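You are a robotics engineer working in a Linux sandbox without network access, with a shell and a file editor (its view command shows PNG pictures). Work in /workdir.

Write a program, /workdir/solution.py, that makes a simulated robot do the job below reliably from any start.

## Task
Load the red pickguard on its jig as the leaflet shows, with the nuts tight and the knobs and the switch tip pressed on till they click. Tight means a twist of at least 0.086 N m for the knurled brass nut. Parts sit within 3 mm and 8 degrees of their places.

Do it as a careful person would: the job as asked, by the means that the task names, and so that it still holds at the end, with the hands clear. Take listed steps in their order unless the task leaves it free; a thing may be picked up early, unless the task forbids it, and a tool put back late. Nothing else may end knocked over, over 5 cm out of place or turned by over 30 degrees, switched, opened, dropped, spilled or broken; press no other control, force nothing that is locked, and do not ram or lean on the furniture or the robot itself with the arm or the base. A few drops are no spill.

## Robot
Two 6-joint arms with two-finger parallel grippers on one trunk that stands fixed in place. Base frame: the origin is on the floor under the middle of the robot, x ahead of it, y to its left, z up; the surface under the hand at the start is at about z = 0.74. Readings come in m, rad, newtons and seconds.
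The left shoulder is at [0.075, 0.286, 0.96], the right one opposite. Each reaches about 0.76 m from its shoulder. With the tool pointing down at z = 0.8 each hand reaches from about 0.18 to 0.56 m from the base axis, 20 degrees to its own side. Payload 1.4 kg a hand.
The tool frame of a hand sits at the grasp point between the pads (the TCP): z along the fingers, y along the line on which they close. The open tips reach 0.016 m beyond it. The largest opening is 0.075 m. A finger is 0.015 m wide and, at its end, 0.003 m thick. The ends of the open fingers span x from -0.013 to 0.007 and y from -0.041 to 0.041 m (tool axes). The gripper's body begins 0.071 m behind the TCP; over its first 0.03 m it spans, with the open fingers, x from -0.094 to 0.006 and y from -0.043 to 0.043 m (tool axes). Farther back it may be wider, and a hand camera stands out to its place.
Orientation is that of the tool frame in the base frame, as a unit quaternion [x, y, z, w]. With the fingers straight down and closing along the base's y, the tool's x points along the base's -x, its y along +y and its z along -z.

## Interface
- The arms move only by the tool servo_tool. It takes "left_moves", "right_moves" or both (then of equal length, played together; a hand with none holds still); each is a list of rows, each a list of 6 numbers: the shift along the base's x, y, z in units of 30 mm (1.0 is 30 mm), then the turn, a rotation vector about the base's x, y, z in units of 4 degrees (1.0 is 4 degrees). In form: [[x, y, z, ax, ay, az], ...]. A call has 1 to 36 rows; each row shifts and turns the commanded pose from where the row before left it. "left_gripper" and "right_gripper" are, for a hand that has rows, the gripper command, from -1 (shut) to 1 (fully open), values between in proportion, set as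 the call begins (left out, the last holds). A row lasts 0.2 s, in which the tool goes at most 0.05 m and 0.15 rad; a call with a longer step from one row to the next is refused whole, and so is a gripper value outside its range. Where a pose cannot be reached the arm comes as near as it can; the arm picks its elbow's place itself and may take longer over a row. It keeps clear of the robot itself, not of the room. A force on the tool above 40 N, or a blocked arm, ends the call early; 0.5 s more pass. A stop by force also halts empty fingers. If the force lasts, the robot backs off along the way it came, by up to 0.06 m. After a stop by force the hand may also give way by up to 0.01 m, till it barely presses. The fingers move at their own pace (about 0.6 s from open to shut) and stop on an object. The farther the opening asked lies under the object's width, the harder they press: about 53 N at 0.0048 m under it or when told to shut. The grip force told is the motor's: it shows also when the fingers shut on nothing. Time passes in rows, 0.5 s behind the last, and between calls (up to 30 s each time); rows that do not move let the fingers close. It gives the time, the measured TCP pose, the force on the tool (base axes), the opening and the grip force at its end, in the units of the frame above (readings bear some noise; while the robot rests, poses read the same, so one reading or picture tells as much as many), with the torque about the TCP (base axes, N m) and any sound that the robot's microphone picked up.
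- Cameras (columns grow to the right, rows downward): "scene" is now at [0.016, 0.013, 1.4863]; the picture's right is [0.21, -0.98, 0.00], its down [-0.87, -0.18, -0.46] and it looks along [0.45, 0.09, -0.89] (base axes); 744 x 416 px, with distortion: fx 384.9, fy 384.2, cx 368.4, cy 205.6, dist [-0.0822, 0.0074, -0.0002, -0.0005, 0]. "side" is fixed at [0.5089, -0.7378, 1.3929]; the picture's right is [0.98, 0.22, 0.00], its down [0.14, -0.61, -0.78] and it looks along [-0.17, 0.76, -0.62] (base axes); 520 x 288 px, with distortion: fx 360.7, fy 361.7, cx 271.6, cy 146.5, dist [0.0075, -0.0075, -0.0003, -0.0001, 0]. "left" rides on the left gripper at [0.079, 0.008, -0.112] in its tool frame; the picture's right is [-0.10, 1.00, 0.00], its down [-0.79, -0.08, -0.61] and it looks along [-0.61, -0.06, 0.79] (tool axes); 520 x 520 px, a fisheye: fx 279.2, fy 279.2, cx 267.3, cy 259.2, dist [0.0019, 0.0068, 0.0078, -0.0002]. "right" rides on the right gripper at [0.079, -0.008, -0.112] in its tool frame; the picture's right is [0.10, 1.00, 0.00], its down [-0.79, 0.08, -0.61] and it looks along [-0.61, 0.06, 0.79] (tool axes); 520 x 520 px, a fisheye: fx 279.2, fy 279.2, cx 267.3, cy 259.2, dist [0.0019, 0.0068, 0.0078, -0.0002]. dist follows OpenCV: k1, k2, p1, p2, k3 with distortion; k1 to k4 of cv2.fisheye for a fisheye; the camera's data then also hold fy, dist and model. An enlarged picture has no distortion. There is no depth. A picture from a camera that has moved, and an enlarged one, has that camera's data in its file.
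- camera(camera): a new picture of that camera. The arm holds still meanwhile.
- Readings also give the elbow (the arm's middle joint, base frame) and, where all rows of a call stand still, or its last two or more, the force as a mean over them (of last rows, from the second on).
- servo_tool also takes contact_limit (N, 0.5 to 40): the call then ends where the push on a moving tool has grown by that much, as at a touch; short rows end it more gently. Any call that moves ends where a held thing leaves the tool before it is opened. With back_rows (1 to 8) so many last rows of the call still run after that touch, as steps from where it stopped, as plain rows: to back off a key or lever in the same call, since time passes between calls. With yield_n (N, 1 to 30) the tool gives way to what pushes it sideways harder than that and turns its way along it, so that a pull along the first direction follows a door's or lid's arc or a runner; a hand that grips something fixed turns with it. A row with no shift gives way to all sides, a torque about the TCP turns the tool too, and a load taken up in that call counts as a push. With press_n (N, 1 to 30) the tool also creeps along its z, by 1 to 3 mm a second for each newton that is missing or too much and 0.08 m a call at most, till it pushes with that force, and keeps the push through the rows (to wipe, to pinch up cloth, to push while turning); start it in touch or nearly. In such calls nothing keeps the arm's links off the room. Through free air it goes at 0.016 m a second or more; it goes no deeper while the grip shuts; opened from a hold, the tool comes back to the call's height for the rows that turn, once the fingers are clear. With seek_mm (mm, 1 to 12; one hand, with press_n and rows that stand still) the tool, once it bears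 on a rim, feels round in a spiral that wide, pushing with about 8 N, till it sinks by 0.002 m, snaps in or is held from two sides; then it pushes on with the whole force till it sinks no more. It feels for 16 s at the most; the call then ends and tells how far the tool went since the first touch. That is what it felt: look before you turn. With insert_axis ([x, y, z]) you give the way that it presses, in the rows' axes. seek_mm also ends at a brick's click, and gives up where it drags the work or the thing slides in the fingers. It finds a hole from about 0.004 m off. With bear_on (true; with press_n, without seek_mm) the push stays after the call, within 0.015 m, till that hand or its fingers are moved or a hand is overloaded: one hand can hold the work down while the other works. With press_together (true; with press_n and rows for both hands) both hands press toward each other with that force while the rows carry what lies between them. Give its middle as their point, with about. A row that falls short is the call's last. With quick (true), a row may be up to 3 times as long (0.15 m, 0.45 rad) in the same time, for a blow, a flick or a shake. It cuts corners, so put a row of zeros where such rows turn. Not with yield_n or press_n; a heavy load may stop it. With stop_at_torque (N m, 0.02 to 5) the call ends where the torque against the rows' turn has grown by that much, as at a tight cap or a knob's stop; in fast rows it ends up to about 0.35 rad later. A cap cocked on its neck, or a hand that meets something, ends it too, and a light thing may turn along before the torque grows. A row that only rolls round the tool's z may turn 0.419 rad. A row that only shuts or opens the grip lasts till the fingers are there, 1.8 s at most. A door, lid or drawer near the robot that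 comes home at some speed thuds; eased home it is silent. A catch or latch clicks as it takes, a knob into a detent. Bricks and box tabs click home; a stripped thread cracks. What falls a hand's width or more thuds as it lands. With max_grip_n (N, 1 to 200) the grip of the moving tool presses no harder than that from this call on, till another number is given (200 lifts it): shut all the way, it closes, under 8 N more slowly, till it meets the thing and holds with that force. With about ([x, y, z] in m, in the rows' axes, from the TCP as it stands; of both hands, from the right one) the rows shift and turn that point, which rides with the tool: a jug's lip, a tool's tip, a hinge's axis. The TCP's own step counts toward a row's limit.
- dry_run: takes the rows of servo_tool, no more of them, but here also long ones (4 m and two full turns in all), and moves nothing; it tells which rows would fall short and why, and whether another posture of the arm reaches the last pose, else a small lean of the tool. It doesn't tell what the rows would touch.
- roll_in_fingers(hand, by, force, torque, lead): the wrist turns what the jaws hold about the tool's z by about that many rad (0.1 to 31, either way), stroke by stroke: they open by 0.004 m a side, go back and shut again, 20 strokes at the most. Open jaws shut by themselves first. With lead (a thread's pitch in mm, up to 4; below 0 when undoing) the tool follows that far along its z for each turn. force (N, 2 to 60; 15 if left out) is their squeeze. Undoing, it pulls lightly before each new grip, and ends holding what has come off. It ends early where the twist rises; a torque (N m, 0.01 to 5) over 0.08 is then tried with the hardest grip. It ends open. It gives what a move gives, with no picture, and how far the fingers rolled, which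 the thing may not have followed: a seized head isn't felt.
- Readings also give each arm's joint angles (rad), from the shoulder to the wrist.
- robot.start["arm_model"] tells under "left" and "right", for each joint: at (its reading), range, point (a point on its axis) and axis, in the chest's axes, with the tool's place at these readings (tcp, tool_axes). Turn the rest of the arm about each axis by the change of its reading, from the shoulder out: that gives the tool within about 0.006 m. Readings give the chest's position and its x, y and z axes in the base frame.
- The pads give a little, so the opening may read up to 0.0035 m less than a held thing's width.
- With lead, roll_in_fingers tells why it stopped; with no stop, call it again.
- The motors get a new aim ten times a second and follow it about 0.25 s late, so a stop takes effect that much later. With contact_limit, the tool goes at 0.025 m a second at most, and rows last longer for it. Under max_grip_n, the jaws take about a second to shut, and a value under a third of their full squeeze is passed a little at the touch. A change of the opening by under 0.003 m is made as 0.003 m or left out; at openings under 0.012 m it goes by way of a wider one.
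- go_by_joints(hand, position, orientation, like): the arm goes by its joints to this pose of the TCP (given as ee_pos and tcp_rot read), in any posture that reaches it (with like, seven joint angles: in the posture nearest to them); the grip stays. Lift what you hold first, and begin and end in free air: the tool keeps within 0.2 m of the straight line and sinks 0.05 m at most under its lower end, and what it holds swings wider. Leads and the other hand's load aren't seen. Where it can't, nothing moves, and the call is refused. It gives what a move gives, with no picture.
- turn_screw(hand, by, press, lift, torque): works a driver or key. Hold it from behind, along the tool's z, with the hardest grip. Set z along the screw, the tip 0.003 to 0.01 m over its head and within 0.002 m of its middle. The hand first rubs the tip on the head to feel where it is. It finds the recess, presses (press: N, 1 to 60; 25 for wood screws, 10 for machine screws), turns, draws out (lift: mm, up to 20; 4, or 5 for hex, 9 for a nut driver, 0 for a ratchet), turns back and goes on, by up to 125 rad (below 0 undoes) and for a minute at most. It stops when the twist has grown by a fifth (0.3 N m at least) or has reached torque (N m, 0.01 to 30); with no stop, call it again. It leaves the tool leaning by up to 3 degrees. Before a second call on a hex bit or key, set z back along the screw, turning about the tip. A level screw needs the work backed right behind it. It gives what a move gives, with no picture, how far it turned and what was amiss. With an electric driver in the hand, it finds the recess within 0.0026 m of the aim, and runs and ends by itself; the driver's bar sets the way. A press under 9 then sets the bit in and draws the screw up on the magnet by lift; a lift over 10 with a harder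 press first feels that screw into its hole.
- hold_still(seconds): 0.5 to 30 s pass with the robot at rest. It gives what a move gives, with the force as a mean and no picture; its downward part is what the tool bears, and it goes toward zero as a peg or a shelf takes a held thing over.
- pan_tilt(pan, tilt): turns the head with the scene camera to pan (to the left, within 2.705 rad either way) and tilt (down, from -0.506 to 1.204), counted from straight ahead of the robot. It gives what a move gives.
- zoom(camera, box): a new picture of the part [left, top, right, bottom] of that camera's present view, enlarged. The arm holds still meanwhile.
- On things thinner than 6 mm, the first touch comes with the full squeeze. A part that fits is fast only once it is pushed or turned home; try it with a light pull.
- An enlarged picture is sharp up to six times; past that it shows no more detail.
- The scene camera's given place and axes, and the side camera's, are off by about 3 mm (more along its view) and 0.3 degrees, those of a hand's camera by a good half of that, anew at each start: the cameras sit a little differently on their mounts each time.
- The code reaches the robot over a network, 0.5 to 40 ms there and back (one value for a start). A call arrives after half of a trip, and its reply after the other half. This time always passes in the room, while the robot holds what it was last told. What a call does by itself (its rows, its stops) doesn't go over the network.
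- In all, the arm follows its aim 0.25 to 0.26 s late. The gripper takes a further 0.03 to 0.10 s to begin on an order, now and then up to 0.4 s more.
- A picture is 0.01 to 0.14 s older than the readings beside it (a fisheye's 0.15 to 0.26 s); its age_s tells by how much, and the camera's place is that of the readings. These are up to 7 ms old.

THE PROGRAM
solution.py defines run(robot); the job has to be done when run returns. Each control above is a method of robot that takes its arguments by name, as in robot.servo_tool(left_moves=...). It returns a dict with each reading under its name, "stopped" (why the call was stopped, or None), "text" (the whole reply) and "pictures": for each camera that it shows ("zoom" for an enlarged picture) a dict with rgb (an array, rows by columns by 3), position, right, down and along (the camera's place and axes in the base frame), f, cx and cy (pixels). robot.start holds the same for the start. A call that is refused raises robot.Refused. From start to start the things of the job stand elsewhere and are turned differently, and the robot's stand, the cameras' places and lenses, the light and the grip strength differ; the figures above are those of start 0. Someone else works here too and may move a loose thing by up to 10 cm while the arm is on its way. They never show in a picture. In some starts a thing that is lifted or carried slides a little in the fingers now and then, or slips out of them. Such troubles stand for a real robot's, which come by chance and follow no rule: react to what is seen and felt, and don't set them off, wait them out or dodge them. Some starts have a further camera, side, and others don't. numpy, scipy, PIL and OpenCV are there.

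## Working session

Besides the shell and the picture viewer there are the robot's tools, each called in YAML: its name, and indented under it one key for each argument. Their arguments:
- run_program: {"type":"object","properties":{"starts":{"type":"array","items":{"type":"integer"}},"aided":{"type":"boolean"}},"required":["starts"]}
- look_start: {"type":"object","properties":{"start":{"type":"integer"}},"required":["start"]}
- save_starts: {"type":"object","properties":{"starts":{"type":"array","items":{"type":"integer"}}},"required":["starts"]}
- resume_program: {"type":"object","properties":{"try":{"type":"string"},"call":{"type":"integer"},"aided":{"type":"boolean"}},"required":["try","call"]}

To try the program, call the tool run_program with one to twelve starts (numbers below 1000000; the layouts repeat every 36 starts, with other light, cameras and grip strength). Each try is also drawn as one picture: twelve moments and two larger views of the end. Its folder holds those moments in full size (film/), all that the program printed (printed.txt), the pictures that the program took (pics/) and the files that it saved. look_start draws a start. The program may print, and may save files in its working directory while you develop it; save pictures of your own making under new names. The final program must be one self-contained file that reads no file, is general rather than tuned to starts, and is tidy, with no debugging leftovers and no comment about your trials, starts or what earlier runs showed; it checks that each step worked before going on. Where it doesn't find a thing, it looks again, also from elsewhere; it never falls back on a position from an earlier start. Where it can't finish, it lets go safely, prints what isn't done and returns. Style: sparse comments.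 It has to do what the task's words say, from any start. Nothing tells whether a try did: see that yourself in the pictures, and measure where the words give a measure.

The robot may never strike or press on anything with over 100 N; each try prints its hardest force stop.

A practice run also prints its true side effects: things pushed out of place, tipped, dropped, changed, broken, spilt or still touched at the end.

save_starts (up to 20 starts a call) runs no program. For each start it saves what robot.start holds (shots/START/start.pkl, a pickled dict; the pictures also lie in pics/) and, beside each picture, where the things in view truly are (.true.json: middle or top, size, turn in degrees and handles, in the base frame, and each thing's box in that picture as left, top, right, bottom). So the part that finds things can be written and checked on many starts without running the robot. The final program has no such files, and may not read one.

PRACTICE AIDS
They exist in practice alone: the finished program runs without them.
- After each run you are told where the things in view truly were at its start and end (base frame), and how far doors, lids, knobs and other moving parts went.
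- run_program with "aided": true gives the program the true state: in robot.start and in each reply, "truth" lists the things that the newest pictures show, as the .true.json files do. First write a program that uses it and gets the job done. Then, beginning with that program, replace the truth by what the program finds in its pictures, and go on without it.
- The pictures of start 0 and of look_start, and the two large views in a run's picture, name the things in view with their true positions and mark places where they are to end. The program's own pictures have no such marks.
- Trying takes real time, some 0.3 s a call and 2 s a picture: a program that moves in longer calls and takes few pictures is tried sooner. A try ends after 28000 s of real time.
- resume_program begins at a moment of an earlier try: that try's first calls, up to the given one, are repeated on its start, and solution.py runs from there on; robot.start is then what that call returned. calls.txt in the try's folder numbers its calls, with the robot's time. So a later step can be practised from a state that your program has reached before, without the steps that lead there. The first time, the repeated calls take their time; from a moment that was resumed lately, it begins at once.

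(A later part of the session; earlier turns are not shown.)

```bash
cd /workdir/dev; cat p7_plan.py
```

```text
CELL = 0.001
MAP_LOW, MAP_SIZE = np.array([0.0, -0.75]), (1000, 1600)
SLAB_LOW, SLAB_HIGH = np.array([-0.3, -0.435, 0.798]), np.array([0.163, 0.435, 0.863])
HAND_FAR = np.linalg.norm(HAND[:, [0, 2]] - [2, 16], axis=1) * MM
LEANS = np.radians([-40, -30, -22, -12, 0, 12, 22, 32, 42, 50, 55, 59])
HOVER = 0.028
BENCH_FRICTION = 0.4


def map_cells(xy):
    return np.round((np.asarray(xy)[..., :2] - MAP_LOW) / CELL).astype(np.int32)


class Relief:
    """The heights of all that stands on the table, and copies of them that are widened by some mm."""

    def __init__(self, ground, things):
        self.heights = ground.copy()
        for thing in things:
            for solid in thing.shape.solids:
                corners = apply(thing.pose, solid.corners)
                cells = map_cells(corners)
                low = np.clip(cells.min(0), 0, MAP_SIZE)
                patch = self.heights[low[0]:cells[:, 0].max() + 1, low[1]:cells[:, 1].max() + 1]
                if patch.size:
                    mask = cv2.fillConvexPoly(np.zeros(patch.shape, np.uint8), cv2.convexHull((cells - low)[:, ::-1].astype(np.int32)), 1)
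                    patch[mask > 0] = np.maximum(patch[mask > 0], corners[:, 2].max())
        self.widened = {}

    def height(self, pts, spread):
        if spread not in self.widened:
            self.widened[spread] = cv2.dilate(self.heights, cv2.getStructuringElement(cv2.MORPH_ELLIPSE, (2 * spread + 1,) * 2))
        cells = np.clip(map_cells(pts), 0, np.array(MAP_SIZE) - 1)
        return self.widened[spread][cells[..., 0], cells[..., 1]]

    def room(self, tools, opening, spread=2):
        """How far each of these hands could sink before it comes too near to anything."""
        pts = hand_in(tools, opening)
        near = HAND_FAR < 0.045
        gaps = [pts[:, part, 2] - self.height(pts[:, part], s) - 0.05 * np.maximum(HAND_FAR[part] - 0.012, 0)
                for part, s in ((near, spread), (~near, spread + 6))]
        return np.minimum(gaps[0].min(1), gaps[1].min(1))


def hand_in(tools, opening):
    pts = np.einsum("nij,pj->npi", tools[:, :3, :3], HAND[:, :3] * MM) + tools[:, None, :3, 3]
    return pts + (np.reshape(opening, (-1, 1)) * HAND[:, 3])[..., None] * tools[:, None, :3, 1]


def body_gap(arm, tools, opening):
    """Distance from the robot's own platform, shoulder and upper arm, by the worse of the true pose and the read one."""
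    def from_line(pts, a, b):
        along = np.clip(((pts - a) * (b - a)).sum(-1) / ((b - a) ** 2).sum(-1), 0, 1)
        return np.linalg.norm(pts - a - along[..., None] * (b - a), axis=-1)

    def gaps_of(poses, q, openings):
        pts, root = hand_in(poses, openings), ARM_ROOT[arm.side]
        outside = np.maximum(SLAB_LOW - pts, pts - SLAB_HIGH)
        slab = np.linalg.norm(np.maximum(outside, 0), axis=-1) + np.minimum(outside.max(-1), 0)
        ahead = np.c_[np.cos(q[:, 0]), np.sin(q[:, 0]), np.zeros(len(q))][:, None]
        shoulder, lean = root + 0.02 * ahead, q[:, 1, None, None]
        elbow = shoulder + UPPER * (np.sin(lean) * ahead + np.cos(lean) * [0, 0, 1])
        limbs = np.minimum(from_line(pts, root - [0, 0, 0.1], root - [0, 0, 0.04]) - 0.052, from_line(pts, shoulder, elbow) - 0.046)
        return np.minimum(slab, limbs).min(1)

    opening, gaps = np.broadcast_to(opening, len(tools)), np.full(len(tools), 0.1)
    q, near = np.nan_to_num(arm.rough_joints(tools)), np.flatnonzero(tools[:, 0, 3] < 0.38)
    gaps[near] = gaps_of(tools[near], q[near], opening[near])
    near = np.flatnonzero((gaps > 0) & (gaps < 0.035))
    if len(near):
        gaps[near] = np.minimum(gaps[near], gaps_of(np.array([fk(arm.side, row) for row in q[near]]), q[near], opening[near]))
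    return gaps


HOME = np.array([0, 0.2, 1.55, 1.2, 0, 0])
PARKED = {"left": np.array([1.9, 0.2, 1.55, 1.39, 0, 0]), "right": np.array([-1.9, 0.2, 1.55, 1.39, 0, 0])}


def finger_pose(point, direction, lean):
    """The tool's pose with its lowest corner at point's height and the fingertips' middle over point."""
    R = rot_y(-lean) @ DOWN
    side = np.c_[FINGER_SIDE[:, 0], np.zeros(len(FINGER_SIDE)), FINGER_SIDE[:, 1]] @ R.T
    rim = np.vstack([np.linspace(side[i - 1], side[i], 60) for i in range(3)])
    tip = rim[rim[:, 2] < rim[:, 2].min() + 3.5]
    turn = rot_z(direction - PI / 2)
    return pose(point - turn @ [(tip[:, 0].min() + tip[:, 0].max()) / 2, 0, tip[:, 2].min()] * MM, turn @ R)


Grasps = namedtuple("Grasps", "poses widths costs")


def grasps_of(kind, awkward):
    """Tool poses in the axes of a part."""
    rows = []
    for grip in kind.grips:
        for direction, place, lean in product(np.radians(grip.directions), grip.places, LEANS):
            cost = grip.cost + 0.01 * norm(np.subtract(place, grip.places[0])) + 0.6 * (lean - 0.1) ** 2
            far_out = not -0.53 < lean < 0.88
            if awkward or (grip.cost < 1 and not far_out):
                rows.append((finger_pose(np.r_[place, grip.tips] * MM, direction, lean), grip.width * MM, cost + 0.7 * far_out))
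    return Grasps(*map(np.array, zip(*rows)))


def gape(width):
    return np.minimum(width + 0.014, FULL_OPENING)


def ease(arm, tools, openings, relief, rise=HOVER):
    """The cost of bringing the hand down to each of these poses; infinite where it can't be done."""
    shape = tools.shape[:-2]
    tools, opening = tools.reshape(-1, 4, 4), np.broadcast_to(openings, shape).ravel()
    above = pose((0, 0, rise)) @ tools
    margin = np.minimum(joint_margin(arm.rough_joints(tools)), joint_margin(arm.rough_joints(above)))
    cost = np.full(len(tools), np.inf)
    for chunk in np.array_split(np.flatnonzero(margin > 0.035), 1 + len(tools) // 4000):
        chunk = chunk[relief.room(tools[chunk], opening[chunk]) > -0.0005]
        gap = np.minimum(body_gap(arm, tools[chunk], opening[chunk]), body_gap(arm, above[chunk], opening[chunk]))
        tight = relief.room(tools[chunk], opening[chunk], 6) < -0.0005
        cost[chunk] = (np.where(gap > 0.005, 0, np.inf) + 40 * np.maximum(0.02 - gap, 0) + 0.6 * tight
                       + 5 * np.maximum(0.2 - margin[chunk], 0))
    return cost.reshape(shape)


Leg = namedtuple("Leg", "arm grasp width cost goal final")


def plan_legs(arms, grasps, start, goals, spots, relief, last=None, depth=3):
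    """The cheapest first carry on the way from start to one of the goals, by way of spots on the table.

    last(arm, grasps) gives an extra cost for each goal and grasp of the final carry."""
    def costs(poses):
        return np.array([ease(arm, poses[:, None] @ grasps.poses, gape(grasps.widths), relief) for arm in arms])

    at_start = costs(start[None])[:, 0]
    if not np.isfinite(at_start).any():
        return None
    useful = np.isfinite(at_start).any(0) | (grasps.costs < 1.2)
    at_start, grasps = at_start[:, useful], Grasps(*(column[useful] for column in grasps))
    at_goal = costs(goals) + (np.array([last(arm, grasps) for arm in arms]) if last else 0)
    finish = at_goal.min(1) + grasps.costs + grasps.costs ** 2
    direct = at_start + finish
    a, g = np.unravel_index(direct.argmin(), direct.shape)
    best = (direct[a, g], Leg(arms[a], *(column[g] for column in grasps), goals[at_goal[a, :, g].argmin()], True))
    if best[0] > 1.0 and len(spots):
        at_spot = costs(spots) + 0.5 * grasps.costs
        remaining = (at_spot + finish[:, None]).min((0, 2))
        for _ in range(depth - 2):
            onward = (at_spot + remaining[:, None]).min(1)
            remaining = np.minimum(remaining, 1.2 + (at_spot + onward[:, None]).min((0, 2)))
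        total = 1.2 + at_start[:, None] + at_spot + remaining[:, None]
        a, s, g = np.unravel_index(total.argmin(), total.shape)
        if total[a, s, g] < best[0]:
            best = (total[a, s, g], Leg(arms[a], *(column[g] for column in grasps), spots[s], False))
    return best[1] if np.isfinite(best[0]) else None


def random_tools(n, most_lean):
    tools = np.tile(np.eye(4), (n, 1, 1))
    angles = np.random.default_rng(1).uniform([-PI, 0, -PI], [PI, most_lean, PI], (n, 3))
    tools[:, :3, :3] = Rotation.from_euler("ZYZ", angles).as_matrix() @ DOWN
    return tools


def lowest_point(tools):
    """Where the shut fingertips touch a level face, in the tool's axes."""
    heights = tools[..., 2, :3] @ FINGERTIPS.T
    weights = np.exp((heights.min(-1, keepdims=True) - heights) / 0.001)
    return weights @ FINGERTIPS / weights.sum(-1, keepdims=True)


def slides(arms, thing, relief, edge):
    """Ways to slide a part that keep it upright and clear of the rest: the cost, the point to bear on and the shift."""
    T, grasps = thing.pose, grasps_of(thing.kind, False)
    outline, lengths = apply(T, thing.shape.edges[::3, :3]), np.arange(0, 0.11, 0.005)
    base = cv2.convexHull(np.float32(thing.shape.corners[thing.shape.corners[:, 2] < 0.002, :2] / MM))
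    for way in raised(ring(1, 24), 0):
        ahead = way @ T[:3, :3]
        steady = [p for p in thing.kind.top if cv2.pointPolygonTest(base, (p + BENCH_FRICTION * p[2] * ahead)[:2].tolist(), True) > 1]
        crowd = (np.abs(relief.height(outline + lengths[:, None, None] * way, 3) - relief.height(T[:3, 3], 0)) > 0.002).mean(1)
        inside = T[0, 3] + lengths * way[0] > min(edge + 0.05, T[0, 3]) - 0.001
        free = np.cumprod(inside & (crowd <= np.minimum.accumulate(crowd) + 0.02)).sum()
        for length in lengths[4:free:4] if steady else ():
            end = shifted(T, length * way)
            tools = np.array([turned(end, a, end[:3, 3]) for a in (-0.3, 0, 0.3)])[:, None] @ grasps.poses
            grasping = np.min([ease(arm, tools, gape(grasps.widths), relief) + grasps.costs for arm in arms], (0, 2))
            far = min(norm((end[:3, 3] - ARM_ROOT[arm.side])[:2]) for arm in arms)
            yield (np.minimum(grasping, 3).mean() + 8 * max(far - 0.56, 0) + 3 * length,
                   apply(T, max(steady, key=lambda p: p @ ahead) * MM), length * way)


def plan_slide(arms, thing, relief, edge):
    """The arm, the pose in which its shut fingertips bear on a part, and the shift that brings the part within reach."""
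    tools = random_tools(4000, 1.3)
    tools[:, :3, 3] = -np.einsum("nij,nj->ni", tools[:, :3, :3], lowest_point(tools))
    tools = tools[hand_in(tools, 0)[..., 2].min(1) > -0.0012]
    for _, point, shift in sorted(slides(arms, thing, relief, edge), key=lambda option: option[0])[:30]:
        along_way = np.array([pose(point + s * shift) for s in (0, 0.3, 0.6, 1)])[:, None] @ tools
        costs = np.array([ease(arm, along_way, 0.0, relief).max(0) + tools[:, 2, 2] for arm in arms])
        a, i = np.unravel_index(costs.argmin(), costs.shape)
        if np.isfinite(costs[a, i]):
            return arms[a], along_way[0, i], shift
    raise Failed("the %s is out of reach" % thing.name)


def longest_stroke(arms, axis, opening, relief, near):
    """The arm, first pose and angle of the longest clockwise turn of the fingertips about a point."""
    angles, options = np.arange(0, -4 * PI, -0.07), []
    for lean in np.radians([0, 12, 22, 32, 42]):
        first = finger_pose(axis, 0.0, lean)
        tools = np.array([turned(first, a, axis) for a in angles])
        for arm in arms:
            free = np.isfinite(ease(arm, tools, opening, relief, 0.006)) & (joint_margin(arm.rough_joints(tools)) > 0.07)
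            for start, end in np.flatnonzero(np.diff(np.r_[0, free, 0])).reshape(-1, 2):
                angle = angles[start] - angles[end - 1]
                options.append((angle - 1.5 * lean + 0.4 * (arm is near), arm, tools[start], angle))
    if not options or max(option[3] for option in options) < 0.8:
        raise Failed("no hand can turn the nut")
    return max(options, key=lambda option: option[0])[1:]


def route(arm, goal, relief, opening, load=None):
    """Joint values from where the arm is to goal, over whatever stands between; load is points in the tool's axes."""
    def lifted(q, rise, pulls=(0.0, 0.3, -0.5, 0.8)):
        T = arm.tool(q)
        inward = unit(np.r_[ARM_ROOT[arm.side][:2] - T[:2, 3], 0])
        for pull in pulls:
            raised_q = arm.rough_joints(shifted(T, rise * (inward * pull + [0, 0, 1]))) - arm.rough_joints(T) + q
            if joint_margin(raised_q) > 0.02 and body_gap(arm, arm.tool(raised_q)[None], opening)[0] > 0.005:
                return raised_q
        return q

    def spare(a, b):
        tools = np.array([arm.tool(a + (b - a) * s) for s in np.linspace(0, 1, int(np.abs(b - a).max() / 0.025) + 2)])
        near_end = np.linalg.norm(tools[:, None, :2, 3] - ends, axis=-1).min(1) < 0.012
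        room = 2 * body_gap(arm, tools, opening).min()
        for part, spread in ((tools[near_end], 1), (tools[~near_end], 8)):
            room = min(room, relief.room(part, opening, spread).min(initial=1))
            if load is not None:
                pts = np.einsum("nij,pj->npi", part[:, :3, :3], load) + part[:, None, :3, 3]
                room = min(room, (pts[..., 2] - relief.height(pts, spread)).min(initial=1))
        return room

    def ways():
        for rise in (0, 0.012, 0.025, 0.045, 0.07, 0.1, 0.14):
            yield [lifted(arm.q, rise), lifted(goal, rise)]
        for rise, pulls in ((0.025, (0, 0.3, -0.5)), (0.07, (0, 0.3, -0.5)), (0.14, (0, 0.3, -0.5)), (0.05, (1.5, 0)), (0.1, (1, 0))):
            a, b = lifted(arm.q, rise, pulls), lifted(goal, rise, pulls)
            middle = np.r_[(a[0] + b[0]) / 2, HOME[1:4] + [0.15, 0, -0.2], (a[4:] + b[4:]) / 2]
            yield from ([a, b], [a, middle, b], [a, np.r_[a[0], middle[1:4], a[4:]], np.r_[b[0], middle[1:4], b[4:]], b])

    ends, best = np.array([arm.tool()[:2, 3], arm.tool(goal)[:2, 3]]), (-np.inf, None)
    given = min(spare(arm.q, arm.q), spare(goal, goal))
    for way in ways():
        room = min(spare(a, b) for a, b in zip(way, way[1:]))
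        if room > best[0] + 0.001 and min(spare(arm.q, way[0]), spare(way[-1], goal)) > min(given, 0.004) - 0.002:
            best = (room, way)
        if best[0] > 0.012:
            break
    if best[0] < 0:
        raise Failed("there is no clear way for the %s arm" % arm.side)
    stops = [arm.q] + best[1] + [goal]
    return [q for a, b in zip(stops, stops[1:]) if np.abs(b - a).max() > 1e-4 for q in eased(a, b, arm.side)] or [goal]
```

```bash
cd /workdir/dev; cat p8_job.py
```

```text
# From the jig's middle: the bench's corners, and where other people's things and the wall stand, with their heights.
BENCH_LOW, BENCH_HIGH = np.array([-0.225, -0.425]), np.array([0.35, 0.4])
NEIGHBOURS = [((-1, 0.41), (1, 2), 0.02), ((0.04, 0.42), (1, 2), 0.09), ((0.16, 0.44), (1, 2), 0.27),
              ((-1, -2), (1, -0.43), 0.06), ((0.1, -2), (1, -0.422), 0.12), ((0.14, -2), (1, -0.58), 0.27),
              ((0.365, -2), (1, 2), 1.0)]

# Each step: kind, where on the jig, and in mm the height of its base when home and where it first touches.
Step = namedtuple("Step", "kind spot seat entry")
STEPS = ([Step(COIL, spot, -8.0, 0.0) for spot in COIL_SPOTS] + [Step(COVER, spot, -5.0, 10.3) for spot in COIL_SPOTS]
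         + [Step(POT, spot, -8.0, 0.0) for spot in POT_SPOTS] + [Step(SWITCH, SWITCH_SPOT, -24.0, 0.0)]
         + [Step(GUARD, (0, 0, 0), 5.0, 28.0)] + [Step(NUT, spot, 13.0, 28.0) for spot in POT_SPOTS]
         + [Step(KNOB, spot, 13.7, 28.0) for spot in POT_SPOTS] + [Step(TIP, SWITCH_SPOT, 13.5, 21.7)])
GUARD_TOP = 0.0073
TIGHT = 0.16


def above(T, height):
    return shifted(T, [0, 0, height])


class Bench:
    """What is known of the things on the bench, and the ways of looking at them."""

    def __init__(self, robot):
        self.robot = robot
        self.arms = [Arm(robot, side) for side in SIDES]
        self.active, self.load, self.hold, self.started = None, None, None, None
        self.loose, self.mounted, self.fixtures, self.gone, self.failures = [], [], {}, [], 0

    def things(self):
        return self.mounted + self.loose + list(self.fixtures.values())

    def relief(self, *without):
        return Relief(self.ground, [thing for thing in self.things() if thing not in without and thing is not self.load])

    def missing(self):
        names = [step.kind.name for step in STEPS[len(self.mounted) - 1:]]
        for thing in self.loose:
            names.remove(thing.name)
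        return names

    def park(self):
        arm = self.active
        if arm:
            arm.drift = np.eye(4)
            if not arm.follow(route(arm, PARKED[arm.side], self.relief(), arm.opening)):
                raise Failed("the %s arm was stopped on its way" % arm.side)
            self.active = None

    def travel(self, arm, T, opening=None):
        if self.active is not arm:
            self.park()
            self.active = arm
        load = apply(self.hold, self.load.shape.corners) if self.load else None
        widest = arm.width if self.load else max(arm.opening, opening or 0)
        path = route(arm, arm.joints(T), self.relief(), widest, load)
        if not arm.follow(path, still=3, **({} if opening is None else arm.grip_options(opening))):
            raise Failed("the %s arm was stopped on its way" % arm.side)

    def scene_view(self, middle=None, zoom=4.0):
        if middle is None:
            view = self.wide = View(self.robot.camera(camera="scene")["pictures"]["scene"])
        else:
            size = np.array([self.wide.w, self.wide.h])
            middle = np.clip(middle, size / zoom / 2, size - size / zoom / 2)
            frame = np.r_[middle - size / zoom / 2, middle + size / zoom / 2]
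            view = View(self.robot.zoom(camera="scene", box=frame.tolist())["pictures"]["zoom"])
        view.T = self.scene_error @ view.T
        return view

    def find_jig(self):
        self.jig, self.scene_error = Thing(JIG, flat_pose(0.45, 0.1, JIG_TOP, 0)), np.eye(4)
        for pan in (0.15, -0.3, 0.6):
            self.robot.pan_tilt(pan=pan, tilt=1.05)
            flat = level_view([self.scene_view()], JIG_TOP, (0.1, -0.5), (0.85, 0.7), 0.0015)
            start = best_shift(flat, [turned(self.jig.pose, a, self.jig.centre()) for a in np.arange(-5, 6) * 0.03],
                               lambda *_: JIG.shape.edges, 0.35, 2)[1]
            views = [self.scene_view(self.wide.project(apply(start, [dx, 0, 0])), 4.4) for dx in (-0.08, 0.08)]
            fit = fit_pose(views, lambda *_: JIG.shape.edges, start, start, [0.01] * 3 + [0.008, 0.008, 0.03], (16, 12, 8, 5, 3, 2.5))
            if fit.support > 0.4:
                break
        else:
            raise Failed("the jig is not in view")
        self.wood = wood_tone(self.wide, Thing(JIG, fit.pose))
        self.lay_out(flat_pose(*fit.pose[:2, 3], JIG_TOP, yaw_of(fit.pose)))
        self.scene_error = self.jig.pose @ inv(fit.pose)

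    def lay_out(self, T):
        self.jig.pose, self.mounted = T, [self.jig]
        self.low, self.high = T[:2, 3] + BENCH_LOW, T[:2, 3] + BENCH_HIGH
        self.ground = np.full(MAP_SIZE, TABLE, np.float32)
        for low, high, height in NEIGHBOURS:
            (x0, y0), (x1, y1) = np.maximum(map_cells(T[:2, 3] + [low, high]), 0)
            self.ground[x0:x1, y0:y1] = TABLE + height

    def bench_views(self):
        """Enlarged pictures from the head that together show the whole bench."""
        wide = self.scene_view()
        grid = np.mgrid[self.low[0]:self.high[0] + 0.04:0.02, self.low[1] - 0.03:self.high[1] + 0.04:0.02].reshape(2, -1).T
        uv = wide.project(raised(grid[grid[:, 0] > SLAB_HIGH[0] + 0.02], TABLE))
        tile, views = np.array([wide.w, wide.h]) / 4 - 14, []
        for row in np.arange(uv[:, 1].min(), uv[:, 1].max(), tile[1]):
            band = uv[(uv[:, 1] > row - 8) & (uv[:, 1] < row + tile[1] + 8), 0]
            views += [self.scene_view(np.array([column, row]) + tile / 2) for column in np.arange(band.min(), band.max(), tile[0])]
        return views

    def find_large(self, flat, kind, place, turns, reach):
        thing = Thing(kind, self.jig.pose @ pose(place))
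        tries = [turned(thing.pose, a, thing.pose[:3, 3]) for a in turns]
        thing.pose = best_shift(flat, tries, lambda view, T: visible_edges(view, thing, T, self.things()), reach, 2)[1]
        fit = fit_thing(flat, thing, self.things(), world_prior(thing.pose, [0.005, 0.005, 0.0005], [0.002, 0.002, 0.05]), (6, 4, 2.5, 2.5))
        thing.pose = fit.pose
        return thing, fit.support

    def survey(self):
        """Finds all that is not on the jig anew, with the head's camera."""
        self.park()
        views, known = self.bench_views(), self.loose
        self.loose = [self.started] if self.started else []
        flat = level_view(views, TABLE, self.low - 0.03, self.high + 0.05, 0.001)
        for name in ("leaflet", "bar"):
            self.fixtures.pop(name, None)
        if GUARD.name in self.missing():
            guard, support = self.find_large(flat, GUARD, (0, 0.15, -0.0085), np.arange(-20, 21) * 0.03, 0.3)
            if support > 0.4:
                self.loose.append(guard)
                self.fixtures["stand"] = Thing(STAND, guard.pose)
        self.fixtures["leaflet"] = self.find_large(flat, LEAFLET, (0.18, 0, -0.03), np.arange(-8, 9) * 0.02, 0.16)[0]
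        bar, support = self.find_large(flat, BAR, (-0.12, -0.24, -0.03), np.arange(0, PI, 0.04), 0.15)
        if support > 0.3:
            self.fixtures["bar"] = bar
        self.search(views, self.low, self.high, self.wood)
        self.loose = [thing for thing in self.loose if thing.kind is GUARD or not thing.near(self.gone, 0.005)]
        for thing in known:
            out_of_sight = self.hidden(apply(thing.pose, thing.shape.corners)).mean() > 0.2
            if out_of_sight and thing.name in self.missing() and not thing.near(self.loose, 0.015):
                self.loose.append(thing)

    def hidden(self, pts):
        """Which points the head can't see."""
        eye = self.wide.T[:3, 3]
        return np.any([SLAB.hides(eye, pts)] + [thing.shape.hides(apply(inv(thing.pose), eye), apply(inv(thing.pose), pts))
                                               for thing in [self.jig, *self.fixtures.values()]], 0)

    def search(self, views, low, high, wood):
        for support in [None] + [thing for thing in self.things() if thing.name in TOPS]:
            corners = np.array([low, high]) if support is None else apply(support.pose, support.shape.corners)[:, :2]
            start, end = np.maximum(low, corners.min(0)), np.minimum(high, corners.max(0))
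            if self.missing() and (end - start > 0.01).all():
                self.loose += find_parts(views, start, end, self.missing(), self.things(), wood, support)

    def viewpoints(self, arm, points, line):
        """For each point a random tool pose whose camera sees it along line, and which of these poses are safe."""
        tools = random_tools(len(points), 0.9)
        turns, distances = tools[:, :3, :3], np.linspace(0.2, 0.3, len(points))
        tools[:, :3, 3] = points - np.einsum("nij,nj->ni", turns, CAMERA_PLACE + np.outer(distances, line))
        q = arm.rough_joints(tools)
        keep = np.flatnonzero((joint_margin(q) > 0.12) & (q[:, 2] > 0.9) & (turns[:, 2] @ line < -0.55))
        clear = self.relief().room(tools[keep], FULL_OPENING, 25) > 0.04
        return tools, keep[clear & (body_gap(arm, tools[keep], FULL_OPENING) > 0.03)]

    def go_over(self, point, slant=0.05):
        """Brings a hand's camera over a point, as nearly at this slant as it gets; gives that arm, if there is one."""
        line, options = unit(np.array([-0.26, 0, 0.97])), []
        for arm in self.arms:
            tools, keep = self.viewpoints(arm, np.tile(point, (4000, 1)), line)
            costs = (np.abs(np.arccos(-tools[keep, 2, :3] @ line) - slant)
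                     + 0.05 * np.abs(arm.rough_joints(tools[keep])[:, 5]) + 0.15 * (arm is not self.active))
            options += [(cost, arm, T) for cost, T in zip(costs, tools[keep])]
        if options:
            _, arm, T = min(options, key=lambda option: option[0])
            arm.drift = np.eye(4)
            self.travel(arm, T, FULL_OPENING)
            return arm

    def look_round(self, name=None):
        """Looks for missing parts with the hands' cameras where the head can't see; for a named one, everywhere."""
        relief, patch, places = self.relief(), np.mgrid[-0.05:0.06:0.02, -0.06:0.07:0.02, 0:1].reshape(3, -1).T, []
        for x in np.linspace(self.low[0] + 0.055, self.high[0] - 0.06, 4):
            for y in np.linspace(self.low[1] + 0.07, self.high[1] - 0.07, 6):
                pts = patch + [x, y, TABLE]
                if np.mean(relief.height(pts, 1) < TABLE + 0.05) > 0.3:
                    places.append((np.mean(self.hidden(pts) & (relief.height(pts, 1) < TABLE + 0.002)) < 0.15, y > 0.1, x, y))
        if name and self.gone and self.gone[-1].name == name:
            places.append((False, -1, *self.gone[-1].centre()[:2]))
        for plain, _, x, y in sorted(places):
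            enough = any(thing.name == name for thing in self.loose) if name else plain or not self.missing()
            if enough:
                return
            point = np.array([x, y, TABLE])
            if arm := self.go_over(point):
                self.search([arm.picture(point, 0.125)], np.maximum(self.low, point[:2] - 0.1),
                            np.minimum(self.high, point[:2] + 0.1), arm.wood)

    def fit_mounted(self, view, point, shift, turn, reach=0.0, reaches=(18, 12, 8, 5, 3, 2.5)):
        """Fits the jig with what is on it to a picture; the pose that it gives is that of point."""
        frame = start = pose(point)
        samples = np.vstack([carried(visible_edges(view, thing, thing.pose, self.things()), inv(frame) @ thing.pose)
                             for thing in self.mounted])
        if reach:
            tries = [above(turned(frame, a, point), h) for a in np.arange(-2, 3) * turn / 2 for h in (-0.7 * reach, 0, 0.7 * reach)]
            start = best_shift(view, tries, lambda *_: samples, 2.2 * reach, 4)[1]
        return fit_pose([view], lambda *_: samples, frame if start is None else start, frame, [shift] * 3 + [turn] * 3, reaches)

    def calibrate(self, arm):
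        """Looks at the jig from many sides to learn where this arm's hand truly is."""
        points = self.jig.pose[:3, 3] + np.random.default_rng(2).uniform([-0.1, -0.07, 0], [0.06, 0.07, 0], (3000, 3))
        tools, keep = self.viewpoints(arm, points, np.array([-0.48, 0, 0.88]))
        q = arm.rough_joints(tools)
        chosen = [keep[np.abs(q[keep, 4:]).sum(1).argmin()]]
        while len(chosen) < 9:
            gaps = np.linalg.norm((q[keep, None] - q[chosen]) * [3, 1.5, 1, 1, 1, 0.7], axis=-1).min(1)
            chosen.append(keep[gaps.argmax()])
        sightings, good, woods, here = [], [], [], q[chosen[0]]
        while chosen:
            i = chosen.pop(int(np.abs(q[chosen] - here).max(1).argmin()))
            here = q[i]
            try:
                self.travel(arm, tools[i], FULL_OPENING)
            except Failed:
                continue
            view, sure = arm.picture(points[i], 0.12), len(good) >= 4
            fit = self.fit_mounted(view, points[i], 0.03, 0.03 if sure else 0.11, 0.006 if sure else 0.018)
            if fit.support > 0.45 and fit.count > 80:
                spread = np.linalg.inv(fit.info + np.eye(6)) + np.diag([0.0003] * 3 + [0.0015] * 3) ** 2
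                sightings.append((fit.support, view, inv(view.T) @ fit.pose, pose(points[i]), np.linalg.inv(np.linalg.cholesky(spread))))
                good = [seen[1:] for seen in sightings if seen[0] > 0.8 * max(seen[0] for seen in sightings)]
                woods.append(wood_tone(view, self.jig))
                misfit = arm.calibrate(good)
        if len(good) < 5 or misfit > 2.5:
            raise Failed("the %s hand's camera can't make out the jig" % arm.side)
        arm.wood = np.median(woods, 0)

    def match(self, view, thing, kind, reach, span):
        """The best fit of a kind near where a thing is known to be, turned by up to span."""
        others, step = [other for other in self.things() if other is not thing], min(0.003 / kind.shape.radius, 0.26)
        trial = Thing(kind, thing.pose if kind is thing.kind else flat_pose(*thing.centre()[:2], self.level(thing), yaw_of(thing.pose)))
        turns = np.arange(-int(span / step), int(span / step) + 1) * step
        starts = [best_shift(view, [turned(trial.pose, a, trial.centre()) for a in group],
                             lambda view, T: visible_edges(view, trial, T, others), reach)
                  for group in np.array_split(turns, int(np.ceil(len(turns) / max(3, len(turns) / 8))))]
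        starts = [trial.pose] + [T for _, T in sorted(starts, key=lambda pair: -pair[0])[:3] if T is not None]
        return max((fit_thing(view, trial, others, world_prior(T, [0.005, 0.005, 0.0015], [0.008, 0.008, 0.1]), (10, 7, 5, 3, 2.5), T)
                    for T in starts), key=lambda fit: fit.support)

    def level(self, thing):
        return apply(thing.pose, thing.shape.corners)[:, 2].min()

    def see_loose(self, arm, thing, reach=0.014):
        """Looks at a thing under the hand and corrects its pose."""
        view = arm.picture(thing.centre(), thing.shape.radius + reach + 0.006)
        fit = self.match(view, thing, thing.kind, reach, PI if thing.kind is POT else 0.1 * (thing.kind.period > 0))
        if fit.support < 0.37:
            self.forget(thing)
        thing.pose = fit.pose

    def inspect(self, thing, reach=0.014):
        """Looks at a thing from above, where it shows best whether it stands or lies, and which way round."""
        arm = self.go_over(thing.centre())
        if arm:
            view = arm.picture(thing.centre(), thing.shape.radius + reach + 0.012)
            kinds = [thing.kind] + [kind for kind in PARTS + FALLEN if part_name(kind) == thing.name and kind is not thing.kind]
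            fits = [(self.match(view, thing, kind, reach, kind.period / 2), kind) for kind in kinds]
            fit, kind = max(fits, key=lambda pair: pair[0].support + 0.02 * (pair[1] is thing.kind))
            if fit.support < 0.37 or colour_misfit(view, Thing(kind, fit.pose), arm.wood) > 16:
                self.forget(thing)
            thing.become(kind, fit.pose)

    def forget(self, thing):
        self.loose.remove(thing)
        self.gone.append(thing)
        self.started = None if thing is self.started else self.started
        raise Failed("the %s is not where it was" % thing.name)

    def see_held(self, view, wide=False):
        """Corrects where the part lies in the fingers."""
        thing, frame = self.load, view.tool @ pose((0, 0, 0.01))
        if view.width < 0.003:
            raise Failed("the %s has slipped out" % thing.name)
        inner = inv(frame) @ view.tool @ self.hold

        def edges(view, T):
            return carried(visible_edges(view, thing, T @ inner, self.things()), inner)

        fit = fit_pose([view], edges, frame, frame, [0.0007] * 3 + [0.02] * 3, (18, 13, 9, 6, 4, 2.5) if wide else (8, 5, 3, 2.5))
        thing.pose = fit.pose @ inner
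        self.hold = inv(view.tool) @ thing.pose
        return fit

    def refit(self, view, thing):
        """Corrects the place and heading of a part that stands on the jig, within the play that it has there."""
        sigma = world_prior(thing.pose, [0.0005, 0.0005, 0.00005], [0.0005, 0.0005, 0.02])
        fit = fit_thing(view, thing, self.things(), sigma, (6, 4, 3, 2.5))
        if fit.support > 0.4 and fit.count > 50 and norm(fit.pose[:2, 3] - thing.seat[:2, 3]) < 0.0015:
            thing.pose = fit.pose

    def sight(self, arm, point, radius, target=None, wide=False):
        """One picture that ties the hand to the jig, and the held part to the hand."""
        view = arm.picture(point, radius)
        if self.load:
            self.load.pose = view.tool @ self.hold
        fit = self.fit_mounted(view, point, 0.002, 0.004)
        if fit.support < 0.3:
            fit = self.fit_mounted(view, point, 0.004, 0.004, 0.004)
        if fit.support < 0.3:
            raise Failed("the jig can't be made out")
        arm.drift = pose(point) @ inv(fit.pose) @ arm.drift
        arm.place_view(view)
        if self.load:
            self.see_held(view, wide)
        if target:
            self.refit(view, target)
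        return view
```

```bash
cd /workdir/dev; cat p9_job.py p9z_run.py
```

```text
class Job(Bench):
    """The handling of the parts."""

    def free_spots(self, kind, relief, turns, count=16):
        pts = np.mgrid[self.low[0] + 0.035:self.high[0] - 0.15:0.01, self.low[1] + 0.075:self.high[1] - 0.07:0.01].reshape(2, -1).T
        cells = map_cells(pts)
        room = cv2.distanceTransform((relief.heights < TABLE + 0.002).astype(np.uint8), cv2.DIST_L2, 5)[cells[:, 0], cells[:, 1]] * CELL
        room = np.minimum(room, 0.06) * (pts[:, 0] > SLAB_HIGH[0] + 0.05) - np.linalg.norm(kind.shape.corners[:, :2], axis=1).max()
        spots = []
        while room.max() > 0.005 and len(spots) < count:
            spots.append(pts[room.argmax()])
            room[np.linalg.norm(pts - spots[-1], axis=1) < 0.07] = 0
        return np.array([flat_pose(x, y, TABLE, a) for x, y in spots for a in turns]).reshape(-1, 4, 4)

    def plan(self, thing, step, seat, *without):
        """The next carry that brings a part nearer to its seat; one that lies is first stood up."""
        kind, relief = thing.kind, self.relief(thing, self.beneath(seat), *without)
        span = 2 * PI if kind.upright else kind.period or 0.1
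        spots = self.free_spots(kind, relief, np.arange(0, span, max(span, PI) / 12))
        if kind.upright:
            tilts, lowered = np.radians([0, 8, 15, 24]), 0.0015
            leaning = [pose((0, 0, -(kind.upright.shape.corners @ R[2]).min() - lowered), R)
                       for R in (rot(tilt * unit(rotvec(kind.rest[:3, :3]))) for tilt in tilts)]
            places = self.free_spots(kind.upright, relief, np.arange(0, 2 * PI, PI / 9), 9)
            goals = (places[:, None] @ leaning).reshape(-1, 4, 4) @ inv(kind.rest)
        else:
            lowered = -max(0.0, 1 - step.seat - min(grip.tips for grip in kind.grips)) * MM
            goals = np.array([seat @ pose((0, 0, -lowered), rot_z(a)) for a in np.arange(0, 2 * PI - 0.01, kind.period or PI / 12)])

        def last(arm, grasps):
            if kind is NUT:
                return 0.4 * np.maximum(1.2 - np.nan_to_num(arm.rough_joints(goals[:, None] @ grasps.poses)[..., 5]), 0)
            return np.tile(4 * tilts ** 2, len(places))[:, None] if kind.upright else np.zeros((1, 1))

        for awkward in (False, True):
            if leg := plan_legs(self.arms, self.grasps(kind, awkward), thing.pose, goals, spots, relief, last):
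                return leg._replace(goal=above(leg.goal, lowered * leg.final))

    def grasps(self, kind, awkward):
        """After a failure the costs are stirred, so that another grasp gets its turn."""
        grasps = grasps_of(kind, awkward)
        stir = np.random.default_rng(self.failures).uniform(0, 0.25 * self.failures, len(grasps.costs))
        return grasps._replace(costs=grasps.costs + stir - stir.min())

    def plan_direct(self, thing, goals, *without):
        return plan_legs(self.arms, self.grasps(thing.kind, True), thing.pose, goals, [], self.relief(thing, *without))

    def grasp(self, leg, thing):
        """Tells whether the fingers took hold of the part; not if it lies otherwise than was planned for."""
        arm, planned = leg.arm, thing.pose
        arm.drift = np.eye(4)
        self.travel(arm, above(thing.pose @ leg.grasp, HOVER), gape(leg.width))
        self.see_loose(arm, thing)
        if (np.abs(difference(planned, thing.pose)) > [0.008] * 3 + [0.2] * 3).any():
            return False
        T = thing.pose @ leg.grasp
        if leg.width > 0.06:
            clear = apply(thing.pose, thing.shape.corners)[:, 2].max() - hand_in(T[None], 0)[0, :, 2].min() + 0.004
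            arm.move(above(T, clear))
            arm.settle(above(T, clear))
            self.see_loose(arm, thing, 0.005)
            T = thing.pose @ leg.grasp
            arm.settle(above(T, clear), within=0.0007)
        arm.move(above(T, 0.004), 0.008)
        arm.move(T)
        arm.settle(T)
        arm.grip(0)
        if not (leg.width - 0.004 if leg.cost < 2 else 0.008) < arm.width < leg.width + 0.003:
            raise Failed("the fingers did not close on the %s" % thing.name)
        hold = inv(arm.tool()) @ thing.pose
        self.load, self.hold = thing, shifted(hold, [0, inv(leg.grasp)[1, 3] - hold[1, 3], 0])
        return True

    def pick(self, leg, thing):
        arm = leg.arm
        if self.grasp(leg, thing):
            arm.move(above(arm.tool(), HOVER), still=2)
            self.see_held(arm.picture(apply(arm.tool() @ self.hold, thing.shape.centre), thing.shape.radius + 0.008), True)
        return self.load is thing

    def let_go(self, arm):
        if self.load:
            self.load.pose = arm.tool() @ self.hold
        arm.follow([arm.q])
        arm.grip(arm.width + 0.011)
        self.load = None
        arm.move(above(arm.tool(), HOVER), 0.008, still=2)

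    def set_down(self, arm, goal):
        thing = self.load
        self.travel(arm, above(goal, HOVER) @ inv(self.hold))
        arm.move(above(goal, 0.003) @ inv(self.hold), 0.008)
        arm.follow(arm.line(above(goal, -0.002) @ inv(self.hold), 0.003))
        self.let_go(arm)
        thing.pose = flat_pose(*thing.pose[:2, 3], goal[2, 3] if thing.kind is GUARD else TABLE, yaw_of(thing.pose))

    def put_aside(self, arm):
        """Takes the held part up and puts it on a free spot; the pickguard goes back on its stand."""
        arm.move(above(arm.tool(), HOVER), 0.006)
        if self.load.kind is GUARD:
            return self.set_down(arm, self.fixtures["stand"].pose)
        relief = self.relief()
        spots = self.free_spots(self.load.kind, relief, np.arange(0, 2 * PI, PI / 12))
        costs = ease(arm, spots @ inv(self.hold), gape(arm.width), relief) if len(spots) else [np.inf]
        if not np.isfinite(min(costs)):
            raise Failed("there is no room to put the %s down" % self.load.name)
        self.set_down(arm, spots[np.argmin(costs)])

    def stand_up(self, arm, goal):
        thing, kind, self.hold = self.load, self.load.kind, self.hold @ self.load.kind.rest
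        thing.become(kind.upright, thing.pose @ kind.rest)
        self.set_down(arm, goal @ kind.rest)
        self.inspect(thing)

    def carry_over(self, leg):
        thing = self.load
        self.set_down(leg.arm, leg.goal)
        if leg.cost >= 1:
            self.inspect(thing, 0.025)

    def slide(self, thing):
        """Draws a part over the bench with the shut fingertips on its top."""
        arm, T, shift = plan_slide(self.arms, thing, self.relief(thing), self.low[0])
        tips, arm.drift = lowest_point(T), np.eye(4)
        point = apply(inv(thing.pose) @ T, tips)
        self.travel(arm, above(T, HOVER), 0.0)
        self.see_loose(arm, thing)
        T = shifted(T, apply(thing.pose, point) - apply(T, tips))
        arm.move(above(T, 0.005), 0.008)
        arm.settle(above(T, 0.003) @ pose(tips), pose(tips), reach=0.0)
        arm.bear([arm.joints(T)] * 4, np.linspace(0, 7, 4), tips)
        arm.bear(arm.line(shifted(T, shift), 0.004), 7.0, tips)
        thing.pose = shifted(thing.pose, (apply(arm.tool(), tips) - apply(T, tips)) * [1, 1, 0])
        arm.move(above(arm.tool(), HOVER), 0.008)
        self.inspect(thing, 0.025)

    def make_way(self, thing, step, seat):
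        """Moves another part that is in the way of this one, or else slides this one to where it can be grasped."""
        def gap(other):
            return min(norm(other.centre() - point) for point in (thing.centre(), seat[:3, 3]))

        for other in sorted((other for other in self.loose if other is not thing and other.kind is not GUARD), key=gap)[:4]:
            if self.plan(thing, step, seat, other):
                spots = self.free_spots(other.kind, self.relief(), np.arange(0, 2 * PI, PI / 6), 8)
                if len(spots) and (leg := self.plan_direct(other, spots)):
                    return self.pick(leg, other) and self.carry_over(leg)
        self.slide(thing)

    def descend(self, arm, level, force):
        """Straight down till the part's base is at this level, with a push."""
        T = arm.tool()
        depth = (T @ self.hold)[2, 3] - level
        path = [arm.joints(above(T, -d)) for d in np.linspace(0, depth, int(abs(depth) / 0.003) + 3)[1:]]
        if not arm.bear(path, np.linspace(0, force, len(path)), self.hold[:3, 3], 2):
            raise Failed("the %s arm was stopped" % arm.side)

    def beneath(self, seat):
        """The part that one with this seat goes onto."""
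        near = [thing for thing in self.mounted[1:] if thing.kind is not GUARD and norm(thing.pose[:2, 3] - seat[:2, 3]) < 0.005]
        return near[0] if near else None

    def insert(self, arm, step):
        """Brings the held part into its pocket or onto the part beneath."""
        thing, depth, target = self.load, (step.entry - step.seat) * MM, self.beneath(self.load.seat)
        relative = inv(target.seat) @ thing.seat if target else None
        reach, radius = thing.shape.radius if thing.kind.period else 0.0, thing.shape.radius + 0.035
        goal, sunk = above(thing.seat, depth), 0.0
        self.travel(arm, above(goal, 0.02) @ inv(self.hold))
        arm.move(above(goal, 0.009) @ inv(self.hold), still=2)
        self.sight(arm, goal[:3, 3], radius, target, True)
        for attempt, offset in enumerate(np.repeat([0, 0.6, -0.6, 1.3, -1.3], 2) * MM):
            if attempt or thing.pose[2, 2] < np.cos(0.04):
                arm.move(above(goal, 0.005) @ inv(self.hold))
            arm.settle(goal, self.hold, 0.0008, reach, 0.003)
            view = self.sight(arm, goal[:3, 3], radius, target)
            thing.seat = target.pose @ relative if target else thing.seat
            goal = above(thing.seat, depth)
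            # A part that rested on the rim but seemed lower is that much nearer to the camera than it looks.
            ray = (goal - view.T)[:3, 3]
            aim = shifted(goal, unit(ray * [1, 1, 0]) * offset - attempt % 2 * np.clip(sunk, -0.002, 0.002) * ray / ray[2])
            arm.settle(aim, self.hold, 0.0004, reach, 0.002, 8)
            if arm.feel(aim, self.hold, reach, 0.002):
                self.descend(arm, *((thing.seat[2, 3] + 0.002, 0.0) if thing.kind is NUT else (thing.seat[2, 3] - 0.001, 1.5)))
            drift = arm.drift
            self.sight(arm, goal[:3, 3], radius)
            if thing.kind is not NUT:
                arm.drift = drift
            sunk = goal[2, 3] - thing.pose[2, 3]
            if sunk > min(0.6 * depth, depth - 0.005):
                return
        raise Failed("the %s does not go into its place" % thing.name)

    def clicked(self):
        return any(word in arm.heard for arm in self.arms for word in ("snap", "click"))

    def press(self, arm):
        """Pushes the held part on, harder and harder, till it clicks."""
        for force in (5, 9, 13, 17, 21, 25 + 2 * self.failures):
            if not self.clicked():
                self.descend(arm, (arm.tool() @ self.hold)[2, 3] - 0.002, force)
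        self.let_go(arm)
        if not self.clicked():
            raise Failed("the %s does not click" % self.started.name)

    def start_nut(self, arm):
        """Gives the held nut its first turn; one that slides over the thread is upside down, and is put aside."""
        nut, seat = self.load, self.load.seat
        if arm.feel(above(seat, -0.002), self.hold, 0.0, 0.002, 6):
            self.sight(arm, seat[:3, 3], 0.04)
            if nut.pose[2, 3] < seat[2, 3] - 0.0035:
                self.started = None
                self.put_aside(arm)
                return nut.become(NUT_UPSIDE_DOWN, pose(nut.pose[:3, 3], rot_z(PI)))
        P, angles = arm.tool() @ self.hold, -0.07 * np.arange(1, 50)
        T = flat_pose(*seat[:2, 3], P[2, 3], yaw_of(P)) @ inv(self.hold)
        tools = np.array([turned(T, a, seat[:3, 3]) for a in angles])
        free = np.isfinite(ease(arm, tools, 0.029, self.relief(self.beneath(seat)), 0.006)) & (joint_margin(arm.rough_joints(tools)) > 0.07)
        arm.swing(T, np.r_[seat[:2, 3], P[2, 3]], angles[max(0, np.r_[free, False].argmin() - 1)], 4.0)
        self.let_go(arm)
        nut.pose = seat

    def tighten(self, nut):
        """Turns a nut that is on its thread stroke by stroke, the last ones in short parts, till the twist rises."""
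        axis = np.r_[nut.seat[:2, 3], JIG_TOP + GUARD_TOP + 0.002]
        arm, first, angle = longest_stroke(self.arms, axis, 0.029, self.relief(nut, self.beneath(nut.seat)), self.active)
        self.travel(arm, above(first, HOVER), 0.027)
        arm.move(above(first, 0.003))
        parts, earlier = int(np.ceil(angle / 0.42)), []
        for stroke in range(int(60 / angle) + 2):
            if stroke < 2 or stroke % 2:
                arm.settle(first, reach=0.0)
                view = self.sight(arm, axis, 0.04)
                nut.pose = fit_thing(view, nut, self.things(), [0.0004, 0.0004, 0.003] + [0.01] * 3, (14, 9, 5, 3)).pose
            arm.settle(first, within=0.0007, reach=0.0)
            arm.grip(0)
            if not 0.011 < arm.width < 0.017:
                raise Failed("the fingers did not close on the nut")
            T, twists = above(first, (arm.tool() - first)[2, 3]), np.full(parts, 0.1)
            if (stroke + 1) * angle < 22 and nut.pose[2, 3] > JIG_TOP + GUARD_TOP + 0.002:
                arm.swing(T, axis, -angle, 4.0)
            else:
                usual = np.median(earlier, 0) if len(earlier) > 1 else twists.copy()
                for i in range(parts):
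                    if not arm.swing(turned(T, -i * angle / parts, axis), axis, -angle / parts, 4.0):
                        break
                    twists[i] = arm.twist
                    if arm.twist > usual[i] + TIGHT and arm.steady_twist() > usual[i] + TIGHT:
                        return self.let_go(arm)
                earlier.append(twists)
            arm.follow([arm.q])
            arm.grip(0.027)
            back = wrap(yaw_of(first) - yaw_of(arm.tool()) - angle / 2) + angle / 2
            arm.swing(above(turned(first, -back, axis), 0.002), axis, back)
        raise Failed("the nut does not get tight")

    def lay_guard(self, arm):
        seat = self.load.seat
        point, inner = apply(seat, [-0.04, 0.02, 0.02]), pose((-0.03, -0.02, 0))
        self.travel(arm, above(seat, 0.045) @ inv(self.hold))
        self.sight(arm, point, 0.2, wide=True)
        for height, within in ((0.034, 0.001), (0.027, 0.0006), (0.017, 0.0006), (0.012, 0.0004)):
            arm.move(above(seat, height) @ inv(self.hold), 0.004, still=2)
            self.sight(arm, point, 0.2)
            arm.settle(above(seat, height) @ inner, self.hold @ inner, within, 0.1)
            self.sight(arm, point, 0.2)
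        arm.move(above(seat, -0.002) @ inv(self.hold), 0.002, still=2)
        self.sight(arm, point, 0.2)

    def check_seated(self):
        """Looks at the part that was just let go, and counts it as done if it sits in its place."""
        thing = self.started
        seat = thing.pose = thing.seat if thing.kind is not NUT else pose(np.r_[thing.seat[:2, 3], JIG_TOP + GUARD_TOP])
        view = self.sight(self.active, seat[:3, 3], thing.shape.radius + 0.035)
        fit = fit_thing(view, thing, self.things(), [0.001, 0.001, 0.002] + [0.03] * 3, (14, 9, 5, 3, 2.5))
        miss = difference(seat, fit.pose)
        if fit.support < 0.3 or norm(miss[:3]) > 0.0025 or norm(miss[3:5]) > 0.08:
            thing.pose = fit.pose
            raise Failed("the %s does not sit in its place" % thing.name)
        thing.pose = above(seat, miss[2] * (not thing.kind.period or thing.kind is GUARD))
        self.refit(view, thing)
        self.loose.remove(thing)
        self.mounted.append(thing)
        self.started = None

    def mount(self, arm, step, seat):
        thing, self.load.seat = self.load, seat
        for each in self.arms:
            each.heard = ""
        if step.kind is GUARD:
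            self.lay_guard(arm)
        else:
            self.insert(arm, step)
        self.started = thing
        if step.kind is NUT:
            self.start_nut(arm)
            if thing.kind is NUT_UPSIDE_DOWN:
                return
            self.tighten(thing)
        elif step.kind in (KNOB, TIP):
            self.press(arm)
        else:
            self.let_go(arm)
        self.check_seated()

    def resume(self, step):
        """Looks how a part stands that was left at its seat, and finishes it; else it is to be picked up again."""
        thing, seat = self.started, self.started.seat
        view = self.sight(self.go_over(seat[:3, 3], 0.5), seat[:3, 3], thing.shape.radius + 0.035)
        starts = [above(seat, h * MM) for h in np.arange(-6 * (step.kind is NUT), step.entry - step.seat + 2, 3)]
        fit = max((fit_thing(view, thing, self.things(), [0.002, 0.002, 0.002, 0.1, 0.1, 0.05], (14, 9, 6, 4, 2.5), T) for T in starts),
                  key=lambda fit: fit.support)
        if fit.support < 0.37:
            self.forget(thing)
        thing.pose, miss = fit.pose, difference(seat, fit.pose)
        on_post = norm(miss[:2]) < 0.002 and miss[2] < 0.006
        if on_post and step.kind is NUT:
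            self.tighten(thing)
        elif on_post and step.kind in (KNOB, TIP):
            thing.pose = above(seat, miss[2])
            leg = self.plan_direct(thing, thing.pose[None], self.beneath(seat))
            if not (leg and self.grasp(leg, thing)):
                raise Failed("the %s can't be pressed on" % thing.name)
            self.press(leg.arm)
        elif norm(miss[:3]) > 0.0025 or norm(miss[3:5]) > 0.08:
            self.started = None
            return
        self.check_seated()

    def do(self, step):
        seat = self.jig.pose @ flat_pose(step.spot[0] * MM, step.spot[1] * MM, step.seat * MM, np.radians(step.spot[2]))
        done, handled = len(self.mounted), self.started
        if self.started:
            self.resume(step)
        for _ in range(14):
            if len(self.mounted) > done:
                return
            parts = sorted((thing for thing in self.loose if thing.name == step.kind.name),
                           key=lambda thing: (thing is not handled, thing.pose[0, 3]))
            if not parts:
                raise Failed("the %s is not to be found" % step.kind.name)
            plans = ((thing, self.plan(thing, step, seat)) for thing in parts)
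            thing, leg = next((pair for pair in plans if pair[1]), (parts[0], None))
            if thing is not handled and thing.kind is not GUARD and (self.failures or thing.kind.upright):
                self.inspect(thing)
            elif leg is None:
                self.make_way(thing, step, seat)
            elif self.pick(leg, thing):
                if not leg.final:
                    self.carry_over(leg)
                elif thing.kind.upright:
                    self.stand_up(leg.arm, leg.goal)
                else:
                    self.mount(leg.arm, step, leg.goal)
            handled = thing
        if len(self.mounted) == done:
            raise Failed("the %s can't be brought to the jig" % step.kind.name)

    def free_hand(self):
        """Puts down what the hand still holds, and takes the hand up."""
        arm, thing = self.active, self.load
        if arm is None:
            return
        slipped = arm.width < 0.004 or "left the tool" in str(arm.stop)
        arm.resync()
        if thing and slipped:
            self.load, thing.pose = None, arm.tool() @ self.hold
            if thing.seat is not None and norm((thing.pose - thing.seat)[:2, 3]) < 0.01:
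                self.started = thing
            elif thing is not self.started:
                self.loose.remove(thing)
        if self.load and thing is not self.started:
            self.put_aside(arm)
        elif self.load or slipped or arm.opening < 0.001 or self.relief().room(arm.tool()[None], arm.width)[0] < 0.015:
            self.let_go(arm)

    def withdraw(self):
        for way_out in (self.free_hand, lambda: self.load and self.let_go(self.active), self.park):
            try:
                way_out()
            except (Failed, self.robot.Refused) as failure:
                print("Trouble:", failure)

    def prepare(self):
        for arm in self.arms:
            arm.follow(eased(arm.q, PARKED[arm.side], arm.side))
        self.find_jig()
        self.survey()
        for arm in self.arms:
            self.calibrate(arm)
        self.look_round()

    def work(self):
        self.prepare()
        while len(self.mounted) <= len(STEPS):
            step = STEPS[len(self.mounted) - 1]
            try:
                if self.failures:
                    self.free_hand()
                    if not self.started:
                        self.survey()
                        self.look_round(step.kind.name)
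                self.do(step)
                self.failures = 0
            except (Failed, self.robot.Refused) as failure:
                print("Trouble:", failure)
                self.failures += 1
                if self.failures > 6:
                    raise
        self.park()


def run(robot):
    job = Job(robot)
    try:
        job.work()
        print("Done: the pickguard is loaded.")
    except (Failed, robot.Refused) as failure:
        print("Stopped:", failure)
        job.withdraw()
        print("Not done:", ", ".join(step.kind.name for step in STEPS[max(len(job.mounted) - 1, 0):]) or "parking the arm")
```

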